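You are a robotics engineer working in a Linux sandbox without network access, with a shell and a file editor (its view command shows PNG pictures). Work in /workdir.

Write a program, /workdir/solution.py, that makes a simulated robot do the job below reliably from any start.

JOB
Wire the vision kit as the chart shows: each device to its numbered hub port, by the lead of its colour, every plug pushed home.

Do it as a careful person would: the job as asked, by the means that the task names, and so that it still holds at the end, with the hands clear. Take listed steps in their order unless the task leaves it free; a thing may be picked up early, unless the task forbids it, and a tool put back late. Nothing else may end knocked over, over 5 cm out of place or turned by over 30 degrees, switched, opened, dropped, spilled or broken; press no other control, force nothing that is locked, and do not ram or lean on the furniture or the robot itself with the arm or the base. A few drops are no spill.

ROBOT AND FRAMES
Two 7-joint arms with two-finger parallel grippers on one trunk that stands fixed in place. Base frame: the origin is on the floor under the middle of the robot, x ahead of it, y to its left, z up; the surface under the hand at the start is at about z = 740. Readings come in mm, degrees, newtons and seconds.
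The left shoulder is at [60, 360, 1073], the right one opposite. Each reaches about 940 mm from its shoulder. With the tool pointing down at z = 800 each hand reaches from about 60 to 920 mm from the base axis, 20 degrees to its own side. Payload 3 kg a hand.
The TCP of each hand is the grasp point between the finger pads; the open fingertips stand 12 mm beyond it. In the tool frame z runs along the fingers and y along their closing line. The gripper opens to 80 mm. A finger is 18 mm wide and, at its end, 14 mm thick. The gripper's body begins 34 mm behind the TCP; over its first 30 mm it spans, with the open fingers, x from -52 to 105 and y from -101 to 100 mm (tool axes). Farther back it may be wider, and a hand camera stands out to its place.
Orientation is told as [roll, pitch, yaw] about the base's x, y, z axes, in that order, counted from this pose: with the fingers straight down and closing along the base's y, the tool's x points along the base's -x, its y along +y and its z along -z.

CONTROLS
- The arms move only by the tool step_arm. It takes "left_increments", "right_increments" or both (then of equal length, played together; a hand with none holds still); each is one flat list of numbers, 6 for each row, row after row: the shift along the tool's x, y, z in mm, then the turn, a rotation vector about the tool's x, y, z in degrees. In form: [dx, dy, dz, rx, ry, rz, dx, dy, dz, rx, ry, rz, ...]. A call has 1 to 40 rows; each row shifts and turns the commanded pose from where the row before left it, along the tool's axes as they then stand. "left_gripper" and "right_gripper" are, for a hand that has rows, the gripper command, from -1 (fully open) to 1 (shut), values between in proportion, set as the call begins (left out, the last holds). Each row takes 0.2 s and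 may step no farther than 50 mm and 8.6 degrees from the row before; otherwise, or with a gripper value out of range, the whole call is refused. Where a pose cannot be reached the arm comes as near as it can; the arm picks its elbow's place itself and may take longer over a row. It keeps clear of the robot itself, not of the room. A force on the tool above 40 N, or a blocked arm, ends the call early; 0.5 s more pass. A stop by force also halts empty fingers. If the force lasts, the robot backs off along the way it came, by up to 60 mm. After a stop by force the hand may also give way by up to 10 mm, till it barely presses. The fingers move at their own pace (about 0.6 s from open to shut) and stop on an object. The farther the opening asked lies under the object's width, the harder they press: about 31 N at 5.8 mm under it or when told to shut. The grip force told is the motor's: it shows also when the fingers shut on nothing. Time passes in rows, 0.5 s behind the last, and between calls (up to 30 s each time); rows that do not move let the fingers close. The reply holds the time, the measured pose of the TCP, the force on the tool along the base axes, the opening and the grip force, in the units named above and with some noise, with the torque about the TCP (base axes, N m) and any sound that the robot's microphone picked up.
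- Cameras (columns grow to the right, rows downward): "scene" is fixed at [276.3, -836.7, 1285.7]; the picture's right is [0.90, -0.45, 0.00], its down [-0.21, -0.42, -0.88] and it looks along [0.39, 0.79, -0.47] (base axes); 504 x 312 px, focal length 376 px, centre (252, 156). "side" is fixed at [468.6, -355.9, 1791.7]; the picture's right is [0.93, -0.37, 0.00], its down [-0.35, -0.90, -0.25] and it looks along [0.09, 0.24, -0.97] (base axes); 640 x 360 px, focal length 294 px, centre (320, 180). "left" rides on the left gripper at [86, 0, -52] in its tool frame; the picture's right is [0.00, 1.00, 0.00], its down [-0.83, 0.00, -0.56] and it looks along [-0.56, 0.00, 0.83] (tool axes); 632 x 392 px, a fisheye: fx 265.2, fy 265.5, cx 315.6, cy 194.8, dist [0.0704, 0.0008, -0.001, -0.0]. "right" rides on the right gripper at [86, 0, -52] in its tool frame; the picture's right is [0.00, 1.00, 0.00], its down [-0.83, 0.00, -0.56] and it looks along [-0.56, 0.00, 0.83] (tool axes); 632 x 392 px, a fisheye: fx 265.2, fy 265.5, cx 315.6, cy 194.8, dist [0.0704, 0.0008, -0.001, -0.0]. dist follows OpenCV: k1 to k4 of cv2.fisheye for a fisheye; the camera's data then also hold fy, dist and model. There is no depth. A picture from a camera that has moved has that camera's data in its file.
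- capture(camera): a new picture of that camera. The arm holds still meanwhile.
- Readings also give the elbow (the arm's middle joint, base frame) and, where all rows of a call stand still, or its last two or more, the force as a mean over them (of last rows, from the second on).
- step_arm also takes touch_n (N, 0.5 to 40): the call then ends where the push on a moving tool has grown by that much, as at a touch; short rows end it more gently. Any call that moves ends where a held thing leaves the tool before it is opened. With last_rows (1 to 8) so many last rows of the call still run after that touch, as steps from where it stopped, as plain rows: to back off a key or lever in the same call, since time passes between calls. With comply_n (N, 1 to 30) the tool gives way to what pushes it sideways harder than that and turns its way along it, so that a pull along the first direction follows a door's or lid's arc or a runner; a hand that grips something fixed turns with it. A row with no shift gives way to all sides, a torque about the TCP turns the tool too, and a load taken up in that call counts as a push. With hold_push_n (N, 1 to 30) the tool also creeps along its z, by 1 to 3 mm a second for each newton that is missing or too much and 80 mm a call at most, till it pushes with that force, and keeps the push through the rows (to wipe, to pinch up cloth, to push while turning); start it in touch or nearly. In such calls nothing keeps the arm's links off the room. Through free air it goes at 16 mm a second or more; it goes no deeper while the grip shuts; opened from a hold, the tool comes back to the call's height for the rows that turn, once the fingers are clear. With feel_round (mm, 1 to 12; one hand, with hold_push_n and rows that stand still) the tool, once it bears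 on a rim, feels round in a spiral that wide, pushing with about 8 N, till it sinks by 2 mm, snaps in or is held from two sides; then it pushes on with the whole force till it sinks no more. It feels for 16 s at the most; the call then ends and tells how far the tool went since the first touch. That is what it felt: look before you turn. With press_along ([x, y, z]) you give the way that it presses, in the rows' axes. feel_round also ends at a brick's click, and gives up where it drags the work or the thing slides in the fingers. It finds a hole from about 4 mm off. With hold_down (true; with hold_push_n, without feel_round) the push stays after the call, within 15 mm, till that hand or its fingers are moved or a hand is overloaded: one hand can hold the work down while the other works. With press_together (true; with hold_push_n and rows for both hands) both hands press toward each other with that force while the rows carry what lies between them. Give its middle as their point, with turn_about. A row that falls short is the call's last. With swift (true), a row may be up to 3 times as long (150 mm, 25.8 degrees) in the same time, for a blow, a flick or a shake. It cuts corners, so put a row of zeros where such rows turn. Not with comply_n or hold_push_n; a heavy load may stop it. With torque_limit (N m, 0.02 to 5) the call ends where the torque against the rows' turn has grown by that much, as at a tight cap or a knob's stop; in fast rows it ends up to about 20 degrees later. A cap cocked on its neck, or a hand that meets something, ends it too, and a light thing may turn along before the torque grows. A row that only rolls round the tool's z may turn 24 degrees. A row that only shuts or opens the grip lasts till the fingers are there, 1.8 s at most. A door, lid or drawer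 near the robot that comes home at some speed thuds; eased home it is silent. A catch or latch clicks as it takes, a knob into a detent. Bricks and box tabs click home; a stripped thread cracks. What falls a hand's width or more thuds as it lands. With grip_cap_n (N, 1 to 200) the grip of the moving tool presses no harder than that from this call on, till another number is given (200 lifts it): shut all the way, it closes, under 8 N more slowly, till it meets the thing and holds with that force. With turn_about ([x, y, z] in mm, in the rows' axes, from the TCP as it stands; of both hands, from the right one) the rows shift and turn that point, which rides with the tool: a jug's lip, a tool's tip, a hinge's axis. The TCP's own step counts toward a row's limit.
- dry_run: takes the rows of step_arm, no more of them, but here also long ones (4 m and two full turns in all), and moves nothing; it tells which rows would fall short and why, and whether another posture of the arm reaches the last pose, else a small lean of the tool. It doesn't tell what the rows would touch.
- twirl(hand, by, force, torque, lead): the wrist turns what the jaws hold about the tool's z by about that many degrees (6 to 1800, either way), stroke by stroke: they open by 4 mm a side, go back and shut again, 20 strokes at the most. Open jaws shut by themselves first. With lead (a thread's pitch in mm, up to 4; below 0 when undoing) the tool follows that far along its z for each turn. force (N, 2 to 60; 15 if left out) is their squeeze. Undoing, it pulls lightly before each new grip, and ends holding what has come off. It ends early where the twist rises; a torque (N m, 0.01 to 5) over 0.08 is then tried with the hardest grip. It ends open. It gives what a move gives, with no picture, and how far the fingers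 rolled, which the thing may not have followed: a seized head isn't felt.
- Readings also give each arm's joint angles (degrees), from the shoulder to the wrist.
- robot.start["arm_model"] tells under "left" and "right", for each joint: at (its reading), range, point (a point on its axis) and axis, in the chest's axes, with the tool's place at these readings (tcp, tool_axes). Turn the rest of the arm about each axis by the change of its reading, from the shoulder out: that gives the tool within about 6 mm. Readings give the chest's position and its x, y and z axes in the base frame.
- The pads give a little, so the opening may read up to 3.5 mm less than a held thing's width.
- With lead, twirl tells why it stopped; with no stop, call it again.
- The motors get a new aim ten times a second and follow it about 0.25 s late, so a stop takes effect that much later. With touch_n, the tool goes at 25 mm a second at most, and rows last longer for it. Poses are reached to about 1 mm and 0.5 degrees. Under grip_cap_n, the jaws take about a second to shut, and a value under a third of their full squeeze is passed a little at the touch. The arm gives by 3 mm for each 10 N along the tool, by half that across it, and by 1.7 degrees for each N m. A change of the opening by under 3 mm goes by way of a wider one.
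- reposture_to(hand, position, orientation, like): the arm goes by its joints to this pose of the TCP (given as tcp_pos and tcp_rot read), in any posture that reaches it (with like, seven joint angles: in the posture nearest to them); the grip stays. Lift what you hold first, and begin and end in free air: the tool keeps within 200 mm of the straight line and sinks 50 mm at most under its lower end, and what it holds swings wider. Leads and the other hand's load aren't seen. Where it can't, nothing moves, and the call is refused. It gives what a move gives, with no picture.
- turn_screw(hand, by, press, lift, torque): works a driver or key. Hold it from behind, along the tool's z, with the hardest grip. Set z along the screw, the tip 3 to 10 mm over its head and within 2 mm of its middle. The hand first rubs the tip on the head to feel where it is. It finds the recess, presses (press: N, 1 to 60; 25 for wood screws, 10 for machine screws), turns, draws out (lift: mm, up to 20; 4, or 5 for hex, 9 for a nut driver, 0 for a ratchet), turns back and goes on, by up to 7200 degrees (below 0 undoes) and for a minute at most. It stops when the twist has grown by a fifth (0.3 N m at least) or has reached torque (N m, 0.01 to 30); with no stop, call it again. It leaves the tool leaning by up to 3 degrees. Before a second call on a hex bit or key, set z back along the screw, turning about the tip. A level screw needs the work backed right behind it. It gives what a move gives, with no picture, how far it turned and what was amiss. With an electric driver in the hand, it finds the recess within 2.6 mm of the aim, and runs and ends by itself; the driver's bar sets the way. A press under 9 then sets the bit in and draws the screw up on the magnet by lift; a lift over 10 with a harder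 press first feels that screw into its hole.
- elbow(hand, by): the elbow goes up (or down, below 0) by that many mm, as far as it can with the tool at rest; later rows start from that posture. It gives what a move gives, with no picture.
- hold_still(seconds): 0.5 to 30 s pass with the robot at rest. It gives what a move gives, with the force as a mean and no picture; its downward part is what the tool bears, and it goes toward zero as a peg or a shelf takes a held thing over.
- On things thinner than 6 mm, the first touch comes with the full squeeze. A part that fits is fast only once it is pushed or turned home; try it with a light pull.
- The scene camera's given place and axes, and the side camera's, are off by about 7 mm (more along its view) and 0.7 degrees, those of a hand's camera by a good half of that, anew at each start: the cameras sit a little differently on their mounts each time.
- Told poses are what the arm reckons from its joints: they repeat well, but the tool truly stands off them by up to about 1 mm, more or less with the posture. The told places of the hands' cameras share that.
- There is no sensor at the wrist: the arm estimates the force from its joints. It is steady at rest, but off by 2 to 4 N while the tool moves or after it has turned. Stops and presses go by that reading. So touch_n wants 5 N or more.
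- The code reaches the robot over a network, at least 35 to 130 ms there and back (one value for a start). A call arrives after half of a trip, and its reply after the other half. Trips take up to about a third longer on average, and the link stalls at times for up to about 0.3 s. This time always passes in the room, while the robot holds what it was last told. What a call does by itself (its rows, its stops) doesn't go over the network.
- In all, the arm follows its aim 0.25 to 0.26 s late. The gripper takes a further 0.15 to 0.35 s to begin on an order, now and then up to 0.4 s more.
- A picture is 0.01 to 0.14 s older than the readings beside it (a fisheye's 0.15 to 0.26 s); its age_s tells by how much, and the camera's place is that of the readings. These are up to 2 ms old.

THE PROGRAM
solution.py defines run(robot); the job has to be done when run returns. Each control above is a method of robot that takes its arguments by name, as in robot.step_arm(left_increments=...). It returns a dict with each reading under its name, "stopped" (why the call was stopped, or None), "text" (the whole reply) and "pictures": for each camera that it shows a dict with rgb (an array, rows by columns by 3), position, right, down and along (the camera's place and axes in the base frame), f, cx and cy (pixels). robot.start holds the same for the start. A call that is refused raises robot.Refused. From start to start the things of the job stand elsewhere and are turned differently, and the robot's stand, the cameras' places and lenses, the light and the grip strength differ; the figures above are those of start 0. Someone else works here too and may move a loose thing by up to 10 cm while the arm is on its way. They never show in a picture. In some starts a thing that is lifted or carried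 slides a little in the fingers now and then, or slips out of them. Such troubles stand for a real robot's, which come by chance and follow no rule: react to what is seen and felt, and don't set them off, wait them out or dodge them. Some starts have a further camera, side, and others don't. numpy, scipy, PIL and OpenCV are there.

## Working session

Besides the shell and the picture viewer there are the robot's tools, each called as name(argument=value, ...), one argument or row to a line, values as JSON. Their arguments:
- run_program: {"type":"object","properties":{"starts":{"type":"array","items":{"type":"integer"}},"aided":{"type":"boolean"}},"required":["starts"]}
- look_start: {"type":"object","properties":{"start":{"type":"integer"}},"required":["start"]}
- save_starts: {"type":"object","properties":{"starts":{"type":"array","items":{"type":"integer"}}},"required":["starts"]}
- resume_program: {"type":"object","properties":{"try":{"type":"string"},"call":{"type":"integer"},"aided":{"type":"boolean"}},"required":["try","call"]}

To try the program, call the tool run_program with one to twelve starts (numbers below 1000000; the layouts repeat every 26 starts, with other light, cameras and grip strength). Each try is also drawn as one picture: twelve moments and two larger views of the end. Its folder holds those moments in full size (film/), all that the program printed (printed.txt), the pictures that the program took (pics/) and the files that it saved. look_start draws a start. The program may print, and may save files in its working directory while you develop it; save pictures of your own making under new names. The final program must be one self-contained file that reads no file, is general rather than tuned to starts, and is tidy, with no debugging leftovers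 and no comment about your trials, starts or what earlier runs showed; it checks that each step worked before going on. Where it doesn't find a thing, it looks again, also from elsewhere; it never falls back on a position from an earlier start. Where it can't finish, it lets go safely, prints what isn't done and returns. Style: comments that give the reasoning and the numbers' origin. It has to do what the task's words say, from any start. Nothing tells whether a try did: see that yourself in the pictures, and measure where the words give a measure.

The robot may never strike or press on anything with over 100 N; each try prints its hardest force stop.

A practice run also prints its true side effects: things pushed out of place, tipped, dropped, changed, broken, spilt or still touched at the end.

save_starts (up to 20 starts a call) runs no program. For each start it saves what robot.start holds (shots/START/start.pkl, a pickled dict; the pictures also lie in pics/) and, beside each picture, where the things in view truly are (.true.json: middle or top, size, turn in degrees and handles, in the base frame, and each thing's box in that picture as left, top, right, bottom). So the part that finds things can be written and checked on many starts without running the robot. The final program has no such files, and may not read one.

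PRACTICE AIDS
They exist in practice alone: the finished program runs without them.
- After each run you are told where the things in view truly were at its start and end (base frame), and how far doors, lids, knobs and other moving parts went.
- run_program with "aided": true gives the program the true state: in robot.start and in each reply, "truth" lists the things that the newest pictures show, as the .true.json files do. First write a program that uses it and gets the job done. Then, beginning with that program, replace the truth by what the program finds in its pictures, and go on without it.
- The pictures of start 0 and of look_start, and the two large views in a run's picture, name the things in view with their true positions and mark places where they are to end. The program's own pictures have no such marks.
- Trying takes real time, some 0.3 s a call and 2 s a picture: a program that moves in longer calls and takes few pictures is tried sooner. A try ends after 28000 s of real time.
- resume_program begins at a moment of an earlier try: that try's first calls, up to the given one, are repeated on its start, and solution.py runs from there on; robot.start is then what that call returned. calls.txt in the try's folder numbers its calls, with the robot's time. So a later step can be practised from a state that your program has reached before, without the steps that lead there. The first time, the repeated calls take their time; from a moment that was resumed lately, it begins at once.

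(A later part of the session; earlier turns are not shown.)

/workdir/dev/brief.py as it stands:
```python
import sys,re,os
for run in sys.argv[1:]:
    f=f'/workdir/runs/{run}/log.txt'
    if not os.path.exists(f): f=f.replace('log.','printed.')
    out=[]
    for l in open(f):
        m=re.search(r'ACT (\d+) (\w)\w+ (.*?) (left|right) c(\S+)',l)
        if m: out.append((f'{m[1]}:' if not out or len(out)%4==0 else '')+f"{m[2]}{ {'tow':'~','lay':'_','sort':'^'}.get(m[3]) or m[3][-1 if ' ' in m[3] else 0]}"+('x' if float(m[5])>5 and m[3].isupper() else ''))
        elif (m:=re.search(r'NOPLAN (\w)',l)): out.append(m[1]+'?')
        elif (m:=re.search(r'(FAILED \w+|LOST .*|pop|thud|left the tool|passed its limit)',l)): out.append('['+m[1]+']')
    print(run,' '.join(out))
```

View /workdir/runs/034_start955762/film.png

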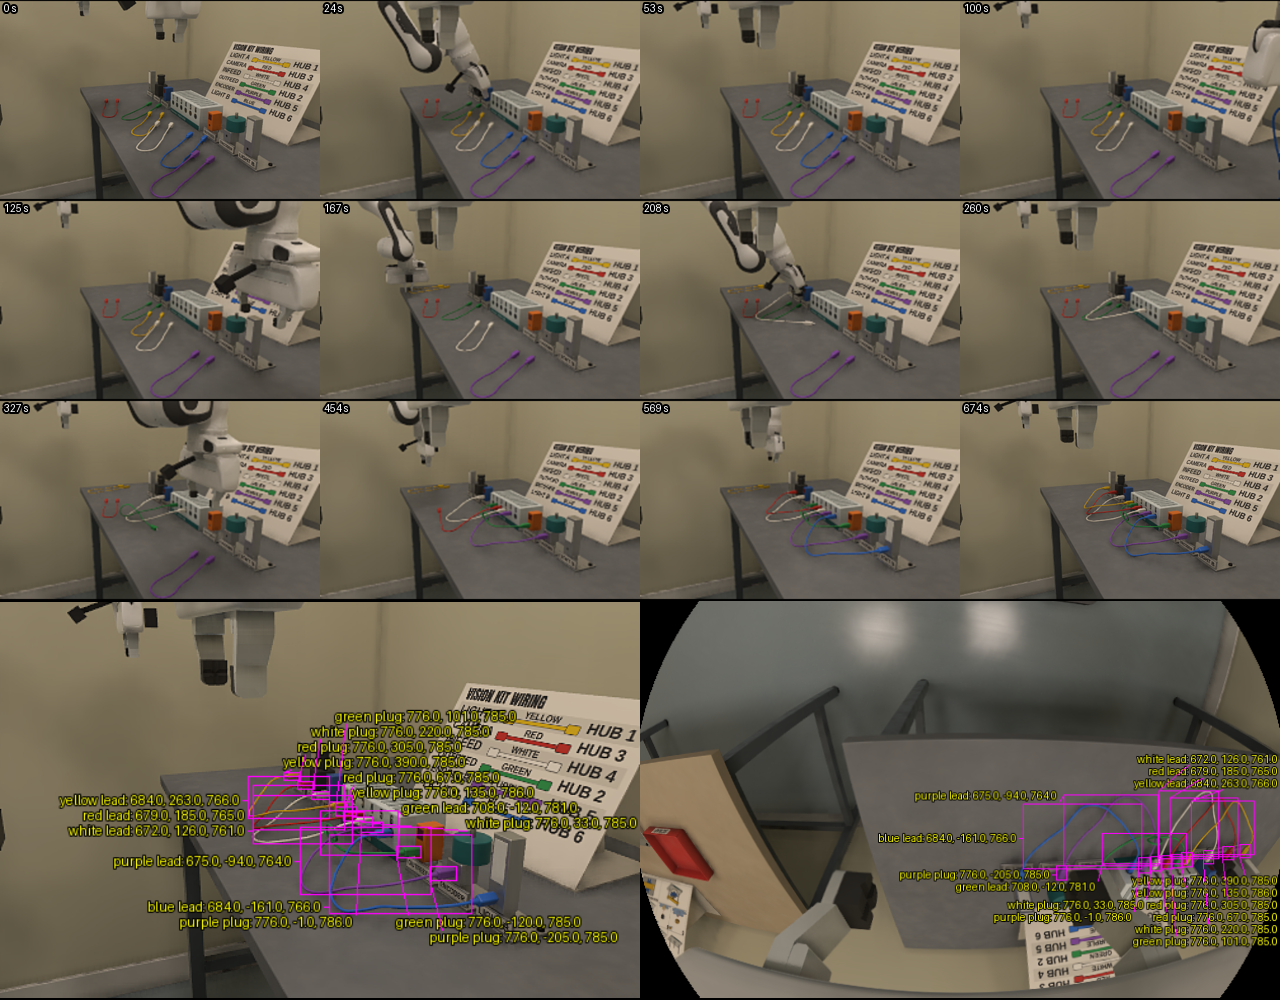

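run_program(
  starts=[770718,589502,455525,506720,141291,622396,328676,207387,675284,455195,582310,780431],
)

```text
start 770718: the program ran to its end; ended at 735 s after 441 calls; force stops 0; side effects: none; picture: runs/035_start770718/film.png
truly, at the start (base frame, mm): yellow lead middle [609.0, -1.0, 743.0]; yellow plug middle [715.0, 50.0, 746.0], turned -76.0 degrees; yellow plug middle [727.0, 3.0, 746.0], turned -76.0 degrees; red lead middle [511.0, 226.0, 740.0]; red plug middle [617.0, 277.0, 746.0], turned -76.0 degrees; red plug middle [629.0, 231.0, 746.0], turned -76.0 degrees; white lead middle [628.0, -172.0, 743.0]; white plug middle [712.0, -89.0, 746.0], turned -57.0 degrees; white plug middle [738.0, -129.0, 746.0], turned -57.0 degrees; green lead middle [689.0, 25.0, 748.0]; green plug middle [734.0, 132.0, 746.0], turned -33.0 degrees; green plug middle [774.0, 106.0, 746.0], turned -33.0 degrees; purple lead middle [629.0, -439.0, 744.0]; purple plug middle [734.0, -383.0, 747.0], turned -75.0 degrees; purple plug middle [747.0, -430.0, 746.0], turned -72.0 degrees; blue lead middle [674.0, -377.0, 743.0]
truly, at the end (base frame, mm): yellow lead middle [684.0, 111.0, 766.0]; yellow plug middle [776.0, 240.0, 785.0], turned -90.0 degrees; yellow plug middle [776.0, -15.0, 785.0], turned -90.0 degrees; red lead middle [679.0, 35.0, 765.0]; red plug middle [776.0, 155.0, 785.0], turned -89.0 degrees; red plug middle [776.0, -83.0, 785.0], turned -90.0 degrees; white lead middle [672.0, -24.0, 761.0]; white plug middle [776.0, 70.0, 785.0], turned -90.0 degrees; white plug middle [776.0, -117.0, 785.0], turned -90.0 degrees; green lead middle [676.0, -160.0, 764.0]; green plug middle [776.0, -49.0, 785.0], turned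 -90.0 degrees; green plug middle [776.0, -270.0, 785.0], turned -91.0 degrees; purple lead middle [683.0, -264.0, 774.0]; purple plug middle [776.0, -151.0, 785.0], turned 90.0 degrees; purple plug middle [776.0, -355.0, 785.0], turned 58.0 degrees; blue lead middle [683.0, -306.0, 770.0]
All twelve plugs are home as the chart shows.

start 589502: the program ran to its end; ended at 883 s after 515 calls; force stops 0; side effects: none; picture: runs/035_start589502/film.png
truly, at the start (base frame, mm): yellow lead middle [624.0, -43.0, 743.0]; yellow plug middle [687.0, 56.0, 746.0], turned -45.0 degrees; yellow plug middle [722.0, 22.0, 746.0], turned -45.0 degrees; red lead middle [709.0, 179.0, 743.0]; red plug middle [733.0, 295.0, 746.0], turned -23.0 degrees; red plug middle [777.0, 275.0, 746.0], turned -23.0 degrees; white lead middle [630.0, -153.0, 743.0]; white plug middle [688.0, -51.0, 746.0], turned -42.0 degrees; white plug middle [724.0, -83.0, 746.0], turned -42.0 degrees; green lead middle [646.0, 134.0, 744.0]; green plug middle [759.0, 162.0, 747.0], turned -88.0 degrees; green plug middle [764.0, 115.0, 747.0], turned -89.0 degrees; purple lead middle [644.0, -284.0, 744.0]; purple plug middle [759.0, -252.0, 747.0], turned -86.0 degrees; purple plug middle [759.0, -301.0, 746.0], turned -85.0 degrees; blue lead middle [664.0, -257.0, 744.0]
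truly, at the end (base frame, mm): yellow lead middle [685.0, 162.0, 765.0]; yellow plug middle [776.0, 290.0, 785.0], turned -90.0 degrees; yellow plug middle [776.0, 35.0, 785.0], turned -90.0 degrees; red lead middle [679.0, 86.0, 765.0]; red plug middle [776.0, 205.0, 785.0], turned -89.0 degrees; red plug middle [776.0, -33.0, 785.0], turned -90.0 degrees; white lead middle [673.0, 22.0, 760.0]; white plug middle [776.0, 120.0, 785.0], turned -89.0 degrees; white plug middle [776.0, -67.0, 785.0], turned -90.0 degrees; green lead middle [681.0, -100.0, 770.0]; green plug middle [775.0, -220.0, 785.0], turned -91.0 degrees; green plug middle [775.0, 1.0, 784.0], turned 5.0 degrees; purple lead middle [677.0, -200.0, 771.0]; purple plug middle [776.0, -101.0, 785.0], turned -118.0 degrees; purple plug middle [776.0, -305.0, 785.0], turned -147.0 degrees; blue lead middle [684.0, -260.0, 765.0]
All twelve plugs are home as the chart shows.

start 455525: the program ran to its end; ended at 767 s after 447 calls; force stops 0; side effects: none; picture: runs/035_start455525/film.png
truly, at the start (base frame, mm): yellow lead middle [603.0, 30.0, 743.0]; yellow plug middle [713.0, 72.0, 746.0], turned -81.0 degrees; yellow plug middle [720.0, 24.0, 746.0], turned -81.0 degrees; red lead middle [591.0, 174.0, 743.0]; red plug middle [627.0, 287.0, 746.0], turned -30.0 degrees; red plug middle [669.0, 263.0, 746.0], turned -30.0 degrees; white lead middle [648.0, -145.0, 743.0]; white plug middle [720.0, -52.0, 746.0], turned -50.0 degrees; white plug middle [751.0, -88.0, 746.0], turned -50.0 degrees; green lead middle [658.0, 65.0, 746.0]; green plug middle [699.0, 173.0, 746.0], turned -27.0 degrees; green plug middle [742.0, 151.0, 746.0], turned -27.0 degrees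; purple lead middle [591.0, -384.0, 743.0]; purple plug middle [689.0, -317.0, 747.0], turned -66.0 degrees; purple plug middle [707.0, -361.0, 746.0], turned -68.0 degrees; blue lead middle [676.0, -268.0, 743.0]
truly, at the end (base frame, mm): yellow lead middle [684.0, 161.0, 766.0]; yellow plug middle [776.0, 290.0, 785.0], turned -90.0 degrees; yellow plug middle [776.0, 35.0, 785.0], turned -90.0 degrees; red lead middle [679.0, 85.0, 766.0]; red plug middle [776.0, 205.0, 785.0], turned -90.0 degrees; red plug middle [776.0, -33.0, 785.0], turned -90.0 degrees; white lead middle [672.0, 22.0, 761.0]; white plug middle [776.0, 120.0, 785.0], turned -89.0 degrees; white plug middle [776.0, -67.0, 785.0], turned -90.0 degrees; green lead middle [694.0, -110.0, 768.0]; green plug middle [776.0, -220.0, 785.0], turned -91.0 degrees; green plug middle [776.0, 1.0, 785.0], turned -90.0 degrees; purple lead middle [674.0, -203.0, 763.0]; purple plug middle [776.0, -101.0, 785.0], turned -90.0 degrees; purple plug middle [776.0, -305.0, 785.0], turned -90.0 degrees; blue lead middle [683.0, -262.0, 768.0]
All twelve plugs are home as the chart shows.

start 506720: the program ran to its end; ended at 881 s after 521 calls; force stops 0; side effects: none; picture: runs/035_start506720/film.png
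truly, at the start (base frame, mm): yellow lead middle [593.0, -36.0, 744.0]; yellow plug middle [672.0, 55.0, 746.0], turned -53.0 degrees; yellow plug middle [701.0, 10.0, 747.0], turned -54.0 degrees; red lead middle [482.0, 238.0, 733.0]; red plug middle [593.0, 275.0, 746.0], turned -83.0 degrees; red plug middle [598.0, 227.0, 747.0], turned -83.0 degrees; white lead middle [617.0, -107.0, 743.0]; white plug middle [719.0, -46.0, 747.0], turned -68.0 degrees; white plug middle [733.0, -91.0, 746.0], turned -71.0 degrees; green lead middle [691.0, 8.0, 743.0]; green plug middle [725.0, 121.0, 746.0], turned -28.0 degrees; green plug middle [767.0, 98.0, 746.0], turned -28.0 degrees; purple lead middle [590.0, -321.0, 743.0]; purple plug middle [700.0, -279.0, 747.0], turned -78.0 degrees; purple plug middle [708.0, -326.0, 746.0], turned -78.0 degrees; blue lead middle [648.0, -267.0, 744.0]
truly, at the end (base frame, mm): yellow lead middle [684.0, 161.0, 767.0]; yellow plug middle [776.0, 290.0, 785.0], turned -90.0 degrees; yellow plug middle [776.0, 35.0, 785.0], turned -90.0 degrees; red lead middle [679.0, 85.0, 765.0]; red plug middle [776.0, 205.0, 785.0], turned -90.0 degrees; red plug middle [776.0, -33.0, 785.0], turned -90.0 degrees; white lead middle [671.0, 23.0, 764.0]; white plug middle [776.0, 120.0, 785.0], turned -90.0 degrees; white plug middle [776.0, -67.0, 785.0], turned -90.0 degrees; green lead middle [677.0, -109.0, 762.0]; green plug middle [776.0, 1.0, 785.0], turned -90.0 degrees; green plug middle [776.0, -220.0, 785.0], turned -90.0 degrees; purple lead middle [674.0, -202.0, 764.0]; purple plug middle [776.0, -101.0, 785.0], turned -90.0 degrees; purple plug middle [776.0, -305.0, 785.0], turned -90.0 degrees; blue lead middle [683.0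, -260.0, 768.0]
solution.py:1596: RuntimeWarning: Mean of empty slice
  log("    hover", np.nanmean(depths), np.mean(depths < -2.5), np.isnan(depths).mean())  #DEV
All twelve plugs are home as the chart shows.

start 141291: the program ran to its end; ended at 629 s after 382 calls; force stops 0; side effects: none; picture: runs/035_start141291/film.png
truly, at the start (base frame, mm): yellow lead middle [606.0, 7.0, 743.0]; yellow plug middle [697.0, 82.0, 746.0], turned -62.0 degrees; yellow plug middle [719.0, 39.0, 746.0], turned -62.0 degrees; red lead middle [506.0, 278.0, 739.0]; red plug middle [615.0, 323.0, 746.0], turned -80.0 degrees; red plug middle [623.0, 275.0, 746.0], turned -80.0 degrees; white lead middle [624.0, -125.0, 743.0]; white plug middle [708.0, -42.0, 746.0], turned -57.0 degrees; white plug middle [734.0, -82.0, 746.0], turned -57.0 degrees; green lead middle [640.0, 84.0, 743.0]; green plug middle [705.0, 170.0, 746.0], turned -31.0 degrees; green plug middle [745.0, 144.0, 746.0], turned -31.0 degrees; purple lead middle [601.0, -374.0, 743.0]; purple plug middle [698.0, -307.0, 746.0], turned -67.0 degrees; purple plug middle [717.0, -352.0, 746.0], turned -67.0 degrees; blue lead middle [656.0, -288.0, 743.0]
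truly, at the end (base frame, mm): yellow lead middle [685.0, 162.0, 765.0]; yellow plug middle [776.0, 290.0, 786.0], turned -90.0 degrees; yellow plug middle [776.0, 35.0, 785.0], turned -90.0 degrees; red lead middle [679.0, 86.0, 765.0]; red plug middle [776.0, 205.0, 785.0], turned -90.0 degrees; red plug middle [776.0, -33.0, 785.0], turned -90.0 degrees; white lead middle [672.0, 26.0, 761.0]; white plug middle [776.0, 120.0, 785.0], turned -90.0 degrees; white plug middle [776.0, -67.0, 785.0], turned -90.0 degrees; green lead middle [678.0, -100.0, 763.0]; green plug middle [776.0, 1.0, 785.0], turned -90.0 degrees; green plug middle [776.0, -220.0, 785.0], turned -90.0 degrees; purple lead middle [674.0, -202.0, 763.0]; purple plug middle [776.0, -101.0, 785.0], turned -90.0 degrees; purple plug middle [776.0, -305.0, 785.0], turned -91.0 degrees; blue lead middle [683.0, -260.0, 768.0]
All twelve plugs are home as the chart shows.

start 622396: the program ran to its end; ended at 886 s after 516 calls; force stops 0; side effects: none; picture: runs/035_start622396/film.png
truly, at the start (base frame, mm): yellow lead middle [649.0, -5.0, 743.0]; yellow plug middle [720.0, 89.0, 746.0], turned -49.0 degrees; yellow plug middle [751.0, 53.0, 746.0], turned -49.0 degrees; red lead middle [591.0, 283.0, 743.0]; red plug middle [683.0, 357.0, 746.0], turned -63.0 degrees; red plug middle [705.0, 314.0, 746.0], turned -63.0 degrees; white lead middle [610.0, -164.0, 743.0]; white plug middle [678.0, -67.0, 746.0], turned -47.0 degrees; white plug middle [711.0, -102.0, 746.0], turned -47.0 degrees; green lead middle [653.0, 135.0, 743.0]; green plug middle [732.0, 223.0, 746.0], turned -54.0 degrees; green plug middle [761.0, 184.0, 746.0], turned -54.0 degrees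; purple lead middle [631.0, -328.0, 744.0]; purple plug middle [746.0, -290.0, 746.0], turned -79.0 degrees; purple plug middle [741.0, -322.0, 746.0], turned -74.0 degrees; blue lead middle [623.0, -283.0, 744.0]
truly, at the end (base frame, mm): yellow lead middle [684.0, 161.0, 766.0]; yellow plug middle [775.0, 290.0, 786.0], turned -90.0 degrees; yellow plug middle [776.0, 35.0, 785.0], turned -90.0 degrees; red lead middle [679.0, 83.0, 766.0]; red plug middle [775.0, 205.0, 786.0], turned -90.0 degrees; red plug middle [776.0, -33.0, 785.0], turned -90.0 degrees; white lead middle [676.0, 7.0, 762.0]; white plug middle [776.0, 120.0, 785.0], turned -90.0 degrees; white plug middle [776.0, -67.0, 785.0], turned -90.0 degrees; green lead middle [690.0, -91.0, 769.0]; green plug middle [775.0, -220.0, 786.0], turned -90.0 degrees; green plug middle [776.0, 1.0, 786.0], turned -177.0 degrees; purple lead middle [674.0, -202.0, 765.0]; purple plug middle [776.0, -101.0, 785.0], turned -90.0 degrees; purple plug middle [776.0, -305.0, 785.0], turned -90.0 degrees; blue lead middle [683.0, -258.0, 768.0]
solution.py:1596: RuntimeWarning: Mean of empty slice
  log("    hover", np.nanmean(depths), np.mean(depths < -2.5), np.isnan(depths).mean())  #DEV
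All twelve plugs are home as the chart shows.

start 328676: the program ran to its end; ended at 679 s after 385 calls; force stops 0; side effects: none; picture: runs/035_start328676/film.png
truly, at the start (base frame, mm): yellow lead middle [620.0, -40.0, 743.0]; yellow plug middle [687.0, 57.0, 746.0], turned -47.0 degrees; yellow plug middle [720.0, 22.0, 746.0], turned -47.0 degrees; red lead middle [551.0, 222.0, 743.0]; red plug middle [643.0, 296.0, 746.0], turned -63.0 degrees; red plug middle [665.0, 253.0, 746.0], turned -63.0 degrees; white lead middle [629.0, -153.0, 743.0]; white plug middle [689.0, -51.0, 746.0], turned -42.0 degrees; white plug middle [725.0, -83.0, 746.0], turned -42.0 degrees; green lead middle [489.0, 64.0, 736.0]; green plug middle [601.0, 99.0, 747.0], turned -84.0 degrees; green plug middle [606.0, 52.0, 746.0], turned -84.0 degrees; purple lead middle [654.0, -423.0, 743.0]; purple plug middle [709.0, -318.0, 746.0], turned -40.0 degrees; purple plug middle [746.0, -349.0, 746.0], turned -40.0 degrees; blue lead middle [675.0, -324.0, 743.0]
truly, at the end (base frame, mm): yellow lead middle [684.0, 162.0, 766.0]; yellow plug middle [776.0, 290.0, 785.0], turned -90.0 degrees; yellow plug middle [776.0, 35.0, 785.0], turned -90.0 degrees; red lead middle [679.0, 85.0, 765.0]; red plug middle [776.0, 205.0, 785.0], turned -90.0 degrees; red plug middle [776.0, -33.0, 785.0], turned -90.0 degrees; white lead middle [672.0, 26.0, 761.0]; white plug middle [776.0, 120.0, 785.0], turned -90.0 degrees; white plug middle [776.0, -67.0, 785.0], turned -89.0 degrees; green lead middle [677.0, -107.0, 762.0]; green plug middle [776.0, 1.0, 786.0], turned -90.0 degrees; green plug middle [776.0, -220.0, 785.0], turned -90.0 degrees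; purple lead middle [674.0, -200.0, 762.0]; purple plug middle [776.0, -101.0, 785.0], turned -90.0 degrees; purple plug middle [776.0, -305.0, 785.0], turned -91.0 degrees; blue lead middle [690.0, -251.0, 771.0]
All twelve plugs are home as the chart shows.

start 207387: the program ran to its end; ended at 694 s after 397 calls; force stops 0; side effects: none; picture: runs/035_start207387/film.png
truly, at the start (base frame, mm): yellow lead middle [618.0, -45.0, 744.0]; yellow plug middle [709.0, 31.0, 746.0], turned -63.0 degrees; yellow plug middle [731.0, -12.0, 746.0], turned -63.0 degrees; red lead middle [618.0, 172.0, 743.0]; red plug middle [668.0, 279.0, 746.0], turned -37.0 degrees; red plug middle [707.0, 250.0, 746.0], turned -37.0 degrees; white lead middle [662.0, -229.0, 743.0]; white plug middle [678.0, -113.0, 746.0], turned -20.0 degrees; white plug middle [723.0, -129.0, 746.0], turned -20.0 degrees; green lead middle [549.0, -56.0, 743.0]; green plug middle [576.0, 60.0, 746.0], turned -25.0 degrees; green plug middle [619.0, 39.0, 747.0], turned -24.0 degrees; purple lead middle [591.0, -451.0, 743.0]; purple plug middle [667.0, -361.0, 746.0], turned -52.0 degrees; purple plug middle [696.0, -399.0, 746.0], turned -52.0 degrees; blue lead middle [667.0, -333.0, 743.0]
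truly, at the end (base frame, mm): yellow lead middle [686.0, 109.0, 766.0]; yellow plug middle [776.0, 240.0, 785.0], turned -90.0 degrees; yellow plug middle [776.0, -15.0, 785.0], turned -90.0 degrees; red lead middle [679.0, 35.0, 766.0]; red plug middle [776.0, 155.0, 785.0], turned -89.0 degrees; red plug middle [776.0, -83.0, 785.0], turned -90.0 degrees; white lead middle [672.0, -25.0, 762.0]; white plug middle [776.0, 70.0, 785.0], turned -90.0 degrees; white plug middle [776.0, -117.0, 785.0], turned -90.0 degrees; green lead middle [677.0, -159.0, 762.0]; green plug middle [776.0, -49.0, 785.0], turned -89.0 degrees; green plug middle [776.0, -270.0, 785.0], turned -90.0 degrees; purple lead middle [674.0, -253.0, 763.0]; purple plug middle [776.0, -151.0, 785.0], turned -90.0 degrees; purple plug middle [776.0, -355.0, 785.0], turned -90.0 degrees; blue lead middle [685.0, -305.0, 771.0]
All twelve plugs are home as the chart shows.

start 675284: the program ran to its end; ended at 731 s after 421 calls; force stops 0; side effects: none; picture: runs/035_start675284/film.png
truly, at the start (base frame, mm): yellow lead middle [640.0, -143.0, 743.0]; yellow plug middle [689.0, -50.0, 746.0], turned -20.0 degrees; yellow plug middle [734.0, -67.0, 746.0], turned -20.0 degrees; red lead middle [636.0, 235.0, 743.0]; red plug middle [744.0, 284.0, 746.0], turned -77.0 degrees; red plug middle [755.0, 237.0, 746.0], turned -77.0 degrees; white lead middle [609.0, -232.0, 743.0]; white plug middle [696.0, -152.0, 746.0], turned -59.0 degrees; white plug middle [721.0, -193.0, 746.0], turned -59.0 degrees; green lead middle [685.0, -21.0, 743.0]; green plug middle [732.0, 70.0, 746.0], turned -16.0 degrees; green plug middle [778.0, 57.0, 746.0], turned -16.0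 degrees; purple lead middle [671.0, -545.0, 743.0]; purple plug middle [724.0, -440.0, 746.0], turned -39.0 degrees; purple plug middle [761.0, -470.0, 746.0], turned -39.0 degrees; blue lead middle [640.0, -410.0, 743.0]
truly, at the end (base frame, mm): yellow lead middle [685.0, 66.0, 766.0]; yellow plug middle [776.0, 190.0, 785.0], turned -89.0 degrees; yellow plug middle [776.0, -65.0, 785.0], turned -90.0 degrees; red lead middle [679.0, -14.0, 766.0]; red plug middle [776.0, 105.0, 785.0], turned -90.0 degrees; red plug middle [776.0, -133.0, 785.0], turned -90.0 degrees; white lead middle [672.0, -74.0, 761.0]; white plug middle [776.0, 20.0, 785.0], turned -90.0 degrees; white plug middle [776.0, -167.0, 785.0], turned -90.0 degrees; green lead middle [681.0, -200.0, 763.0]; green plug middle [776.0, -99.0, 785.0], turned -90.0 degrees; green plug middle [776.0, -320.0, 785.0], turned -90.0 degrees; purple lead middle [674.0, -302.0, 762.0]; purple plug middle [776.0, -201.0, 785.0], turned -90.0 degrees; purple plug middle [776.0, -405.0, 785.0], turned -90.0 degrees; blue lead middle [683.0, -360.0, 767.0]
All twelve plugs are home as the chart shows.

start 455195: the program ran to its end; ended at 739 s after 427 calls; force stops 0; side effects: none; picture: runs/035_start455195/film.png
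truly, at the start (base frame, mm): yellow lead middle [628.0, -4.0, 743.0]; yellow plug middle [720.0, 70.0, 746.0], turned -63.0 degrees; yellow plug middle [742.0, 28.0, 746.0], turned -63.0 degrees; red lead middle [684.0, 228.0, 743.0]; red plug middle [699.0, 346.0, 746.0], turned -19.0 degrees; red plug middle [744.0, 330.0, 746.0], turned -19.0 degrees; white lead middle [612.0, -154.0, 743.0]; white plug middle [687.0, -63.0, 746.0], turned -51.0 degrees; white plug middle [717.0, -100.0, 746.0], turned -51.0 degrees; green lead middle [570.0, 112.0, 743.0]; green plug middle [668.0, 177.0, 746.0], turned -68.0 degrees; green plug middle [686.0, 132.0, 746.0], turned -68.0 degrees; purple lead middle [688.0, -457.0, 743.0]; purple plug middle [723.0, -344.0, 746.0], turned -29.0 degrees; purple plug middle [765.0, -368.0, 746.0], turned -29.0 degrees; blue lead middle [615.0, -274.0, 743.0]
truly, at the end (base frame, mm): yellow lead middle [684.0, 161.0, 765.0]; yellow plug middle [776.0, 290.0, 785.0], turned -90.0 degrees; yellow plug middle [776.0, 35.0, 785.0], turned -90.0 degrees; red lead middle [679.0, 85.0, 765.0]; red plug middle [776.0, 205.0, 785.0], turned -90.0 degrees; red plug middle [776.0, -33.0, 785.0], turned -90.0 degrees; white lead middle [672.0, 26.0, 761.0]; white plug middle [776.0, 120.0, 785.0], turned -90.0 degrees; white plug middle [776.0, -67.0, 785.0], turned -90.0 degrees; green lead middle [677.0, -108.0, 763.0]; green plug middle [776.0, 1.0, 785.0], turned -89.0 degrees; green plug middle [776.0, -220.0, 785.0], turned -90.0 degrees; purple lead middle [674.0, -202.0, 763.0]; purple plug middle [776.0, -101.0, 785.0], turned -90.0 degrees; purple plug middle [776.0, -305.0, 785.0], turned -90.0 degrees; blue lead middle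 [683.0, -261.0, 767.0]
All twelve plugs are home as the chart shows.

start 582310: the program ran to its end; ended at 723 s after 429 calls; force stops 0; side effects: none; picture: runs/035_start582310/film.png
truly, at the start (base frame, mm): yellow lead middle [638.0, -19.0, 743.0]; yellow plug middle [698.0, 82.0, 746.0], turned -42.0 degrees; yellow plug middle [734.0, 49.0, 746.0], turned -42.0 degrees; red lead middle [655.0, 191.0, 743.0]; red plug middle [693.0, 304.0, 746.0], turned -30.0 degrees; red plug middle [733.0, 277.0, 746.0], turned -30.0 degrees; white lead middle [602.0, -122.0, 743.0]; white plug middle [697.0, -52.0, 746.0], turned -63.0 degrees; white plug middle [717.0, -95.0, 746.0], turned -66.0 degrees; green lead middle [654.0, 105.0, 744.0]; green plug middle [729.0, 192.0, 746.0], turned -51.0 degrees; green plug middle [751.0, 172.0, 746.0], turned -47.0 degrees; purple lead middle [671.0, -427.0, 744.0]; purple plug middle [682.0, -309.0, 747.0], turned -17.0 degrees; purple plug middle [740.0, -328.0, 746.0], turned -24.0 degrees; blue lead middle [670.0, -329.0, 743.0]
truly, at the end (base frame, mm): yellow lead middle [684.0, 162.0, 766.0]; yellow plug middle [776.0, 290.0, 785.0], turned -90.0 degrees; yellow plug middle [776.0, 35.0, 785.0], turned -90.0 degrees; red lead middle [679.0, 85.0, 766.0]; red plug middle [776.0, 205.0, 785.0], turned -90.0 degrees; red plug middle [776.0, -33.0, 785.0], turned -90.0 degrees; white lead middle [672.0, 26.0, 761.0]; white plug middle [776.0, 120.0, 785.0], turned -90.0 degrees; white plug middle [776.0, -67.0, 785.0], turned -90.0 degrees; green lead middle [677.0, -109.0, 763.0]; green plug middle [776.0, 1.0, 785.0], turned -90.0 degrees; green plug middle [776.0, -220.0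, 785.0], turned -90.0 degrees; purple lead middle [674.0, -203.0, 764.0]; purple plug middle [775.0, -101.0, 786.0], turned -90.0 degrees; purple plug middle [776.0, -305.0, 785.0], turned -90.0 degrees; blue lead middle [683.0, -261.0, 768.0]
All twelve plugs are home as the chart shows.

start 780431: the program ran to its end; ended at 666 s after 395 calls; force stops 0; side effects: none; picture: runs/035_start780431/film.png
truly, at the start (base frame, mm): yellow lead middle [632.0, -41.0, 744.0]; yellow plug middle [691.0, 56.0, 746.0], turned -44.0 degrees; yellow plug middle [731.0, 29.0, 746.0], turned -44.0 degrees; red lead middle [647.0, 270.0, 743.0]; red plug middle [734.0, 350.0, 746.0], turned -60.0 degrees; red plug middle [759.0, 308.0, 746.0], turned -60.0 degrees; white lead middle [627.0, -151.0, 743.0]; white plug middle [699.0, -57.0, 746.0], turned -49.0 degrees; white plug middle [730.0, -94.0, 746.0], turned -49.0 degrees; green lead middle [552.0, -45.0, 744.0]; green plug middle [573.0, 77.0, 746.0], turned -20.0 degrees; green plug middle [609.0, 49.0, 747.0], turned -15.0 degrees; purple lead middle [680.0, -433.0, 743.0]; purple plug middle [722.0, -323.0, 746.0], turned -33.0 degrees; purple plug middle [762.0, -349.0, 746.0], turned -33.0 degrees; blue lead middle [649.0, -254.0, 743.0]
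truly, at the end (base frame, mm): yellow lead middle [683.0, 159.0, 766.0]; yellow plug middle [776.0, 290.0, 785.0], turned -89.0 degrees; yellow plug middle [776.0, 35.0, 785.0], turned -90.0 degrees; red lead middle [679.0, 86.0, 766.0]; red plug middle [776.0, 205.0, 785.0], turned -90.0 degrees; red plug middle [776.0, -33.0, 785.0], turned -90.0 degrees; white lead middle [672.0, 26.0, 761.0]; white plug middle [776.0, 120.0, 785.0], turned -90.0 degrees; white plug middle [776.0, -67.0, 785.0], turned -90.0 degrees; green lead middle [676.0, -109.0, 762.0]; green plug middle [775.0, 0.0, 784.0], turned -89.0 degrees; green plug middle [776.0, -220.0, 785.0], turned -90.0 degrees; purple lead middle [675.0, -200.0, 762.0]; purple plug middle [776.0, -101.0, 785.0], turned -90.0 degrees; purple plug middle [776.0, -305.0, 785.0], turned -90.0 degrees; blue lead middle [684.0, -261.0, 766.0]
All twelve plugs are home as the chart shows.
```

```bash
cd /workdir/dev && python3 brief.py $(cd ../runs; ls -d 035_*); grep -B3 -A6 "hover nan" ../runs/035_start506720/log.txt ../runs/035_start622396/log.txt | cut -c1-220 | sed 's/^.*log.txt.//' ; cat ../runs/035_start622396/printed.txt | head
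```

```text
035_start141291 55:b^ b? y^ y? 119:wI w4 g2 gO 201:p5 pE r3 rC 277:y1 yA b6 bB
035_start207387 55:b^ b? y^ y? 122:wI w4 g2 gO 201:p5 pE r3 r_ 278:rC y1 yA b6 357:bB
035_start328676 55:b^ b? y^ y? 113:wI w4 g2 gO 195:p5 pE r3 rC 281:b6 bB y1 yA
035_start455195 55:b^ b? y^ y? 119:wI w4 g~ g2 200:gO p^ p5 pE 280:r3x rC b6 bB 365:y1 yA
035_start455525 55:b^ b? y^ y? 119:wI w4 g~ g~ 205:g^ g2x gO p5 282:pE r3 rC y1 364:yA b6 bB
035_start506720 55:b^ b? y^ y? 120:w4 wI g~ g~ 201:g~ g2 [pop] [LOST HUB 4] 284:gO w4 p^ p5 356:pE r3 rC b6 439:bB y1 yA
035_start582310 55:b^ b? y^ y? 119:wI w4 g~ g~ 194:g^ g2 gO p5 272:pE r3 rC b6 348:bB y1 yA
035_start589502 55:b^ b? y^ y? 119:wI w4 g^ g2 [FAILED push] gO gOx [pop] 247:gOx [pop] g2 p5 301:pE r^ r3 r_ 392:rC b6 bB y1 475:yA
035_start622396 55:b^ b^ y^ y? b? wI w4 g2x 208:g~ [pop] [LOST HUB 2] g2x 301:g_ gO p5 pE 375:r3 rC y1 yA 458:b6 bB
035_start675284 55:b^ y^ y? b? 114:wI w4 g^ g2 193:gO p5 pE r_ 278:r3 rC b6 bB 364:y1 yA
035_start770718 55:b^ b? y^ y? 120:wI w4 g^ g2 199:gO p5 [FAILED take] p^ 258:p5 pE r3 rC 344:b6 bB y1 yA
035_start780431 55:b^ b? y^ y? 120:wI w4 g2 gO 206:p5 pE r3 rC 290:y1 yA b6 bB
[258 442s]     green [(0.18, 11, -37, -4, -171, -17), (0.2, -15, 49, 45, -177, -2), (0.14, -14, 48, 45, -177, -2), (0.35, -20, 48, 45, -177, -1)] []
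[258 442s]     purple [] []
[258 442s]     blue [] []
[261 452s]     hover nan 0.0 1.0
[263 454s]     down [-0.3 -0.4  0.7] [ 0.3 -0.9  0.4]
[265 457s]     grip 12.1 33.1 [-0.1  0.8 -1.1] [ 0.1  0.5 -0.1]
[266 459s] PRESSED INFEED [ 2.   1.  -1.1] [-25.2  -8.9   2.5]
[271 466s]     hover 2.77 0.0 0.0
[273 469s]     down [-0.2 -0.7 -1. ] [-0.4  0.9 -0.6]
[274 470s]     grip 12.2 33.1 [-0.3  0.2 -0.8] [0.2 1.4 0.1]
--
[249 425s]     green [(0.99, -83, 30, 13, 59, -24)] [190]
[249 425s]     purple [] []
[249 425s]     blue [] []
[252 433s]     hover nan 0.0 1.0
[254 436s]     down [-0.2 -0.2  0.6] [-0.8  0.3  2.4]
[256 439s]     grip 12.3 22.0 [-0.2  0.2 -0.4] [ 0.1  0.2 -0.5]
[257 440s] PRESSED HUB 4 [ 0.1  0.2 -0.6] [-18.4  -2.4   3.8]
[263 452s]     hover nan 0.0 1.0
[265 455s]     down [-0.3 -0.6 -1.2] [ 1.4 -1.1  0.1]
[266 456s]     grip 12.3 22.1 [-0.6 -0.1 -1.3] [ 0.8  0.4 -0.4]
[267 458s] PRESSED INFEED [-0.2 -0.2 -1.6] [-18.5   3.2   2. ]
[269 462s] order ['green', 'purple', 'red', 'yellow', 'blue']
[277 472s]     fills HUB 4 0.0 0.06
[277 472s]     green [(0.99, -83, 31, 14, 63, -21), (0.96, -188, -81, 6, 153, 1)] [230, 160]
solution.py:1596: RuntimeWarning: Mean of empty slice
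  log("    hover", np.nanmean(depths), np.mean(depths < -2.5), np.isnan(depths).mean())  #DEV
All twelve plugs are home as the chart shows.
```

```bash
cd /workdir/dev && cat src/20_view.py src/60_leads.py
```

```text
# --------------------------------------------------------------------------------------------
# Pictures
# --------------------------------------------------------------------------------------------

# The rims of a unit cube's faces, in short pieces because a fisheye bends straight lines.
SQUARE = np.transpose([np.interp(np.arange(32) / 8, range(5), side)
                       for side in ([0, 1, 1, 0, 0], [0, 0, 1, 1, 0])])
CUBE_FACES = np.array([np.insert(SQUARE, axis, end, 1) for axis in range(3) for end in (0, 1)])


class Lens:
    """OpenCV's fisheye model."""

    def __init__(self, picture):
        self.focal = np.array([picture["f"], picture["fy"]])
        self.centre = np.array([picture["cx"], picture["cy"]])
        self.series = np.append(np.asarray(picture["dist"])[::-1], 1.0)
        rows, columns = picture["rgb"].shape[:2]
        flat = (np.stack(np.meshgrid(range(columns), range(rows)), -1) - self.centre) / self.focal
        bent = angle = length(flat)[..., None]
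        for _ in range(15):
            angle = bent / np.polyval(self.series, angle ** 2)
        self.rays = np.concatenate([unit(flat) * np.sin(angle), np.cos(angle)], -1)
        self.rays = self.rays.astype(np.float32)
        # The image circle is as wide as the picture; its rim is blurred.
        self.unlit = bent[..., 0] * self.focal[0] > columns / 2 - 8

    def project(self, points):
        angle = np.arctan2(length(points[..., :2]), points[..., 2])[..., None]
        bent = angle * np.polyval(self.series, np.minimum(angle, 1.5) ** 2)
        return self.centre + self.focal * bent * unit(points[..., :2])


def sample(image, pixels, outside=0.0):
    """Interpolated values of a one-channel image at (column, row) places."""
    return ndimage.map_coordinates(np.asarray(image, np.float32), [pixels[..., 1], pixels[..., 0]],
                                   order=1, cval=outside)


def blur(image, sigma):
    return cv2.GaussianBlur(np.asarray(image, np.float32), (0, 0), sigma)


def widened(mask, pixels):
    disc = cv2.getStructuringElement(cv2.MORPH_ELLIPSE, (2 * pixels + 1,) * 2)
    return cv2.dilate(mask.astype(np.uint8), disc) > 0


def blobs(mask, least):
    """The connected patches of at least so many pixels, largest first, as (column, row) lists."""
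    count, labels, stats, _ = cv2.connectedComponentsWithStats(mask.astype(np.uint8))
    areas = stats[:, cv2.CC_STAT_AREA]
    return [np.argwhere(labels == k)[:, ::-1]
            for k in sorted(range(1, count), key=lambda k: -areas[k]) if areas[k] >= least]


# depth: pixels within the lead's outline (negative outside); blind: where it could be unseen.
Evidence = namedtuple("Evidence", "depth blind")


class View:
    """One picture of a hand's camera."""

    def __init__(self, hand, picture):
        self.hand, self.lens = hand, hand.lens
        self.rgb = np.asarray(picture["rgb"], np.uint8)
        self.told_camera = Pose(picture["position"], np.transpose(
            [picture["right"], picture["down"], picture["along"]]))
        self.told_tool = hand.told_pose()
        self.opening = hand.opening()
        self.evidences = {}

    @property
    def camera(self):
        return self.hand.kit.inverse() @ self.told_camera @ self.hand.mount

    @property
    def tool(self):
        return self.hand.kit.inverse() @ self.told_tool

    def project(self, points):
        return self.lens.project(self.camera.inner(points))

    def pixel_size(self, points):
        return length(points - self.camera.at) / self.lens.focal[0]

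    def rays(self, pixels):
        return self.lens.rays[pixels[..., 1], pixels[..., 0]] @ self.camera.axes.T

    def at_height(self, pixels, z):
        """Where the pixels' rays come down to that height (very far off if they don't)."""
        rays, origin = self.rays(pixels), self.camera.at
        return origin + rays * ((z - origin[2]) / np.minimum(rays[..., 2], -1e-3))[..., None]

    def flattened(self, origin, right, down, size):
        """The brightness over a plane; right and down are one pixel's steps."""
        places = lattice(range(size[1]), range(size[0])) @ np.array([down, right]) + origin
        return sample(self.brightness, self.project(places)).reshape(size[::-1])

    def outline(self, boxes, frame=Pose()):
        """The pixels that these boxes, given in that frame, cover."""
        mask = np.zeros(self.rgb.shape[:2], np.uint8)
        for low, high in boxes:
            for face in self.project(frame.outer(low + CUBE_FACES * (high - low))):
                cv2.fillPoly(mask, [np.int32(face.round())], 1)
        return mask > 0

    @cached_property
    def brightness(self):
        return self.rgb.max(2).astype(np.float32)

    @cached_property
    def hidden(self):
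        """Pixels that show the hand itself, or nothing."""
        boxes = [*grown(finger_boxes(self.opening), 0.5), grown(HAND_BOXES[0], 3)]
        return self.outline(boxes, self.tool) | self.lens.unlit

    @cached_property
    def kit_outlines(self):
        """For each colour, the pixels where the kit looks like it; under None, the whole kit."""
        return {key: self.outline([grown(bounds, 1.5) for bounds, alike in KIT_PARTS
                                   if key is None or key in alike]) for key in (None, *COLOURS)}

    @cached_property
    def hsv(self):
        """Hue, saturation and value, with the table in front of the kit as neutral grey."""
        pixels = np.argwhere(~self.hidden)[::23, ::-1]
        x, y, _ = self.at_height(pixels, 0.0).T
        pixels = pixels[(x < -20) & (x > 15 - BENCH_DEPTH) & (np.abs(y) < 550)]
        if len(pixels) > 500:
            self.hand.grey = np.median(self.rgb[pixels[:, 1], pixels[:, 0]], axis=0) + 0.5
        return cv2.cvtColor(blur(self.rgb / self.hand.grey, 0.6), cv2.COLOR_RGB2HSV)

    def tinted(self, tint):
        """Pixels of that hue with a good half of its saturation."""
        hue, saturation = TINTS[tint]
        spread = 11 if hue < 60 else 20    # red, orange and yellow lie close together
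        h, s, v = cv2.split(self.hsv)
        return ((np.abs(wrap(h - hue)) < spread) & (s > 0.56 * saturation) & (s * v > 0.14)
                & ~self.lens.unlit)

    @cached_property
    def leads(self):
        """The pixels of each lead. White is what is far brighter than the table around it."""
        _, saturation, value = cv2.split(self.hsv)
        masks = {}
        for colour in TINTS.keys() & COLOURS:
            # Blur spreads a strong colour; a third of its strength still keeps the shaded sides.
            strength = saturation * value * self.tinted(colour)
            masks[colour] = strength > cv2.dilate(strength, np.ones((7, 7))) / 3
        plain = ~widened(np.any(list(masks.values()), axis=0), 1) & ~self.hidden
        table = open_table = (plain & ~self.kit_outlines[None])[::4, ::4]
        coarse = value[::4, ::4]
        for _ in range(3):
            level = (blur(coarse * table, 6) + 1e-3) / (blur(table, 6) + 1e-3)
            table = open_table & (coarse < 1.25 * level)
        # The white lead is about 2.1 times as bright as the table, its shaded sides 1.2 times.
        glow = value / cv2.resize(level, value.shape[::-1]) * (plain & (saturation < 0.27))
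        masks["white"] = (glow > 1.2) & widened(glow > 1.45, 3)
        return {colour: masks[colour] & ~self.kit_outlines[colour] for colour in COLOURS}

    def shows_hooked(self, colour):
        """Whether that lead hangs on a finger.

        So near the camera a cord is 12 pixels wide, and it crosses a finger of 35.
        """
        return any(self.hidden[blob[:, 1], blob[:, 0]].sum() > 280
                   for blob in blobs(self.leads[colour], 1200))

    def evidence(self, colour):
        """What the picture tells of one lead."""
        if colour not in self.evidences:
            own = self.leads[colour]
            others = np.any([mask for key, mask in self.leads.items() if key != colour], axis=0)
            blind = (widened(others, 2) | self.hidden | self.kit_outlines[colour]) & ~own
            inside, outside = (cv2.distanceTransform(np.uint8(mask), cv2.DIST_L2, 5)
                               for mask in (own, ~own))
            depth = blur(np.where(own, inside - 0.5, 0.5 - np.minimum(outside, 99)), 0.6)
            self.evidences[colour] = Evidence(depth, blind.astype(np.float32))
        return self.evidences[colour]

    def depth_in(self, colour, points):
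        """How many mm the points seem to lie within the lead's outline; NaN if it can't be told."""
        evidence, pixels = self.evidence(colour), self.project(points)
        depth = sample(evidence.depth, pixels) * self.pixel_size(points)
        behind_kit = (points[..., 0] > 0) & (sample(self.kit_outlines[None], pixels) > 0.5)
        blind = (sample(evidence.blind, pixels, 1.0) > 0.5) | (behind_kit & (depth < 0))
        return np.where(blind, np.nan, depth)


# --------------------------------------------------------------------------------------------
# Seeing the leads
# --------------------------------------------------------------------------------------------

# A plug as three convex pieces: the body with its 1.5 mm bevels, the boot, and the cord's start.
BODY_CORNERS = np.vstack([signs * (PLUG_HALF - 1.5 + 1.5 * np.eye(3))
                          for signs in itertools.product((-1, 1), repeat=3)])
RING = np.array([turn(angle * X) @ Y for angle in range(0, 360, 30)])
PLUG_PIECES = [BODY_CORNERS, np.concatenate([5 * RING - 12 * X, 3 * RING + BOOT_END * X]),
               np.concatenate([CORD_RADIUS * RING + x * X for x in (-15, -45)])]
# Points well inside a plug, and just outside it.
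PLUG_CORE = np.concatenate([lattice(range(-10, 11, 4), (-4, 4), [0]),
                            lattice(range(-31, -14, 2), [0], [0])])
PLUG_HALO = np.concatenate([lattice((-8, 0, 8), (-12, 12), [0]), lattice([20], (-5, 0, 5), [0]),
                            lattice((-28, -23), (-8, 8), [0]), [[26, 0, 0]]])

# pose: where the plug lies; cord: the way its cord runs from the boot, a point every 5 mm.
Plug = namedtuple("Plug", "pose cord")


def plug_pose(at, yaw, pitch=0.0):
    return Pose(at, turn(yaw * Z) @ turn(-pitch * Y))


def seated_plug(socket):
    return Plug(Pose(seat_of(socket)), None)


def depths_in(views, colour, points):
    return np.array([view.depth_in(colour, points) for view in views])


def centre_line(views, colour):
    """Points along the middle of a lead, and its radius at each.

    Each pixel on the middle of its outline is followed along its ray to the height at which
    the other views see the lead's middle too.
    """
    heights = np.arange(CORD_RADIUS, 75, 1.5)
    found = [np.zeros((0, 4))]
    for view in views:
        depth = view.evidence(colour).depth
        crest = (depth > 0.6) & (cv2.morphologyEx(depth, cv2.MORPH_TOPHAT, np.ones((3, 3))) > 0.3)
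        pixels = np.argwhere(crest)[::2, ::-1]
        if len(pixels) == 0:
            continue
        points = np.stack([view.at_height(pixels, z) for z in heights], 1)
        radii = depth[pixels[:, 1], pixels[:, 0]][:, None] * view.pixel_size(points)
        seen = depths_in([other for other in views if other is not view], colour, points)
        misses = np.nan_to_num(np.clip(np.minimum(radii, 6.5) - seen, 0, 8), nan=1.2).mean(0)
        # What no other view confirms is taken to lie on the table, as most of a lead does.
        misses[:, 1:] += 9 * np.isnan(seen).all(0)[:, 1:]
        best = np.arange(len(pixels)), (misses + 0.015 * heights).argmin(1)
        found.append(np.column_stack([points[best], radii[best]])[misses[best] < 2])
    found = np.concatenate(found)
    x, y, _, radius = found.T
    # The chart, with its drawn leads, stands behind the middle of the row.
    found = found[(x > -BENCH_DEPTH) & (x < np.where(np.abs(y) < 330, 88, 200)) & (np.abs(y) < 630)
                  & (radius < 14)]
    return found[:, :3], found[:, 3]


def plug_likeness(views, colour, places, axes):
    """How much a plug with these axes is seen at each place: 1 at best, about 0.3 on a cord."""
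    def filled(points):
        seen = depths_in(views, colour, places[:, None] + points @ axes.T)
        return np.nan_to_num(np.clip(np.fmin.reduce(seen) / 2 + 0.5, 0, 1), nan=0.5).mean(1)

    return 2 * filled(PLUG_CORE) - filled(PLUG_HALO) - 1


def outside_plug(view, pose, pixels):
    """How many mm the pixels lie outside the outline of a plug at that pose."""
    distances = []
    for piece in PLUG_PIECES:
        corners = view.project(pose.outer(piece))
        hull = corners[cv2.convexHull(np.float32(corners), returnPoints=False)[:, 0]]
        outward = unit(np.roll(hull, -1, 0) - hull) @ [[0, -1], [1, 0]]
        distances.append((pixels @ outward.T - (hull * outward).sum(1)).max(1))
    return np.min(distances, axis=0) * view.pixel_size(pose.at)


def fit_plug(views, colour, pose):
    """Shift and turn a plug till its outline lies on the lead's edge in all views."""
    edges = []
    for view in views:
        depth, blind = view.evidence(colour)
        pixels = np.argwhere((np.abs(depth) < 0.6) & ~widened(blind, 1))[:, ::-1]
        pixels = pixels[length(pixels - view.project(pose.at)) * view.pixel_size(pose.at) < 28]
        edges.append((view, pixels, depth[pixels[:, 1], pixels[:, 0]] * view.pixel_size(pose.at)))

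    def errors(v, lying):
        # v[5] takes up an outline that is seen a little too wide or too narrow all round.
        misses = [outside_plug(view, plug_pose(v[:3], *v[3:5]), pixels) + depth - v[5]
                  for view, pixels, depth in edges]
        flat = np.repeat([0.5 * (v[2] - lying), 0.1 * v[4]], 40) if lying else [0.1 * v[4]]
        return np.concatenate([*misses, flat, [0.1 * (v[2] - pose.at[2]), 2 * v[5]]])

    def fitted(guess, tolerance, lying=None):
        return least_squares(errors, guess, args=[lying], loss="cauchy", f_scale=tolerance,
                             x_scale=[1, 1, 2, 5, 8, 0.5], max_nfev=12, ftol=2e-3).x

    v = fitted([*pose.at, heading(pose.axes[:, 0]), 0, 0], 1.5)
    # The shaded foot of a plug is often missed, which makes it seem up to 5 mm too high.
    lying = None
    for z in (PLUG_HALF[2], SOCKET_Z):
        if -9 < v[2] - z < 6 and abs(v[4]) < 10:
            lying, v[2], v[4] = z, z, 0
    v = fitted(v, 0.8, lying)
    return plug_pose(v[:3], *v[3:5])


def follow_cord(points, pose):
    """The cord behind a plug, as far as it can be followed; it may be hidden for 25 mm."""
    cord, way, unseen = [pose.outer(BOOT_END * X)], -pose.axes[:, 0], 0
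    # Heights are measured less well than places, so they count less.
    squash = np.array([1, 1, 0.3])
    while unseen <= 5 and len(cord) < CORD_LENGTH / 5:
        ahead = cord[-1] + 5 * way
        near = points[length((points - ahead) * squash) < 4 + unseen]
        unseen = 0 if len(near) else unseen + 1
        if len(near):
            aside = np.median(near, axis=0) - ahead
            ahead = ahead + aside - (aside @ way) * way
        cord.append(ahead)
        way = unit(way + unit((cord[-1] - cord[max(len(cord) - 3, 0)]) * squash))
    return np.array(cord[:len(cord) - unseen])


class Lead:
    """One lead as a few views show it."""

    def __init__(self, views, colour):
        self.views, self.colour = views, colour
        self.points, self.radii = centre_line(views, colour)

    @cached_property
    def bits(self):
        """The points with their radii. A lead gives a dense line; lone points are mismatches."""
        dense = cKDTree(self.points).query_ball_point(self.points, 6, return_length=True) > 3
        return np.column_stack([self.points, np.clip(self.radii, CORD_RADIUS, PLUG_HALF[1])])[dense]

    def lies_under(self, colour):
        """Whether most views show that other lead running over this one's cord."""
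        cord = np.concatenate([np.linspace(plug.cord[:-1], plug.cord[1:], 6).reshape(-1, 3)
                               for plug in self.plugs])
        return (depths_in(self.views, colour, cord) > 1).any(1).mean() > 0.5

    def fills(self, socket):
        """Whether a plug of this lead sticks in that socket, or the views can't tell."""
        depths = depths_in(self.views, self.colour, seat_of(socket) + PLUG_CORE)
        log("    fills", socket, np.mean(depths < -2), np.mean(depths > 0)) if np.mean(depths < -2) > 0.05 or np.mean(depths > 0) < 0.3 else 0  #DEV
        return np.sum(depths < -2) <= np.sum(depths > 0) / 2

    @cached_property
    def plugs(self):
        """The plugs that lie about loose: at most two."""
        seats = np.array([seat_of(socket) for socket in SOCKETS])
        thick = self.points[np.argsort(-self.radii)[:np.sum(self.radii > 4.8)]]
        thick = thick[length(thick[:, None] - seats).min(1) > 22]
        nudges = lattice((-8, -4, 0, 4, 8), (-3, 0, 3), [0])
        found = []
        while len(thick):
            group = length((thick - thick[0]) * [1, 1, 0.5]) < 12
            spot, thick = np.median(thick[group], axis=0), thick[~group]
            tries = []
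            for yaw in range(0, 360, 15):
                pose = plug_pose(spot, yaw)
                scores = plug_likeness(self.views, self.colour, pose.outer(nudges), pose.axes)
                tries.append((scores.max(), pose @ Pose(nudges[scores.argmax()])))
            score, pose = max(tries, key=lambda tried: tried[0])
            if score > 0.25:
                pose = fit_plug(self.views, self.colour, pose)
                score, = plug_likeness(self.views, self.colour, pose.at[None], pose.axes)
                found.append((score, pose))
                thick = thick[(np.abs(pose.inner(thick)) > PLUG_HALF + [6, 0, 10]).any(1)]
        plugs = []
        for score, pose in sorted(found, key=lambda tried: -tried[0]):
            new = all(length(pose.at - plug.pose.at) > 11 for plug in plugs)
            if score > 0.5 and new and length(pose.at - seats).min() > 15:
                plugs.append(Plug(pose, follow_cord(self.points, pose)))
        log("   ", self.colour, [(round(float(s), 2), *p.at.round().astype(int).tolist(), round(float(heading(p.axes[:, 0]))), round(float(57 * p.axes[2, 0]))) for s, p in found], [len(p.cord) * 5 for p in plugs])  #DEV
        return plugs[:2]
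```

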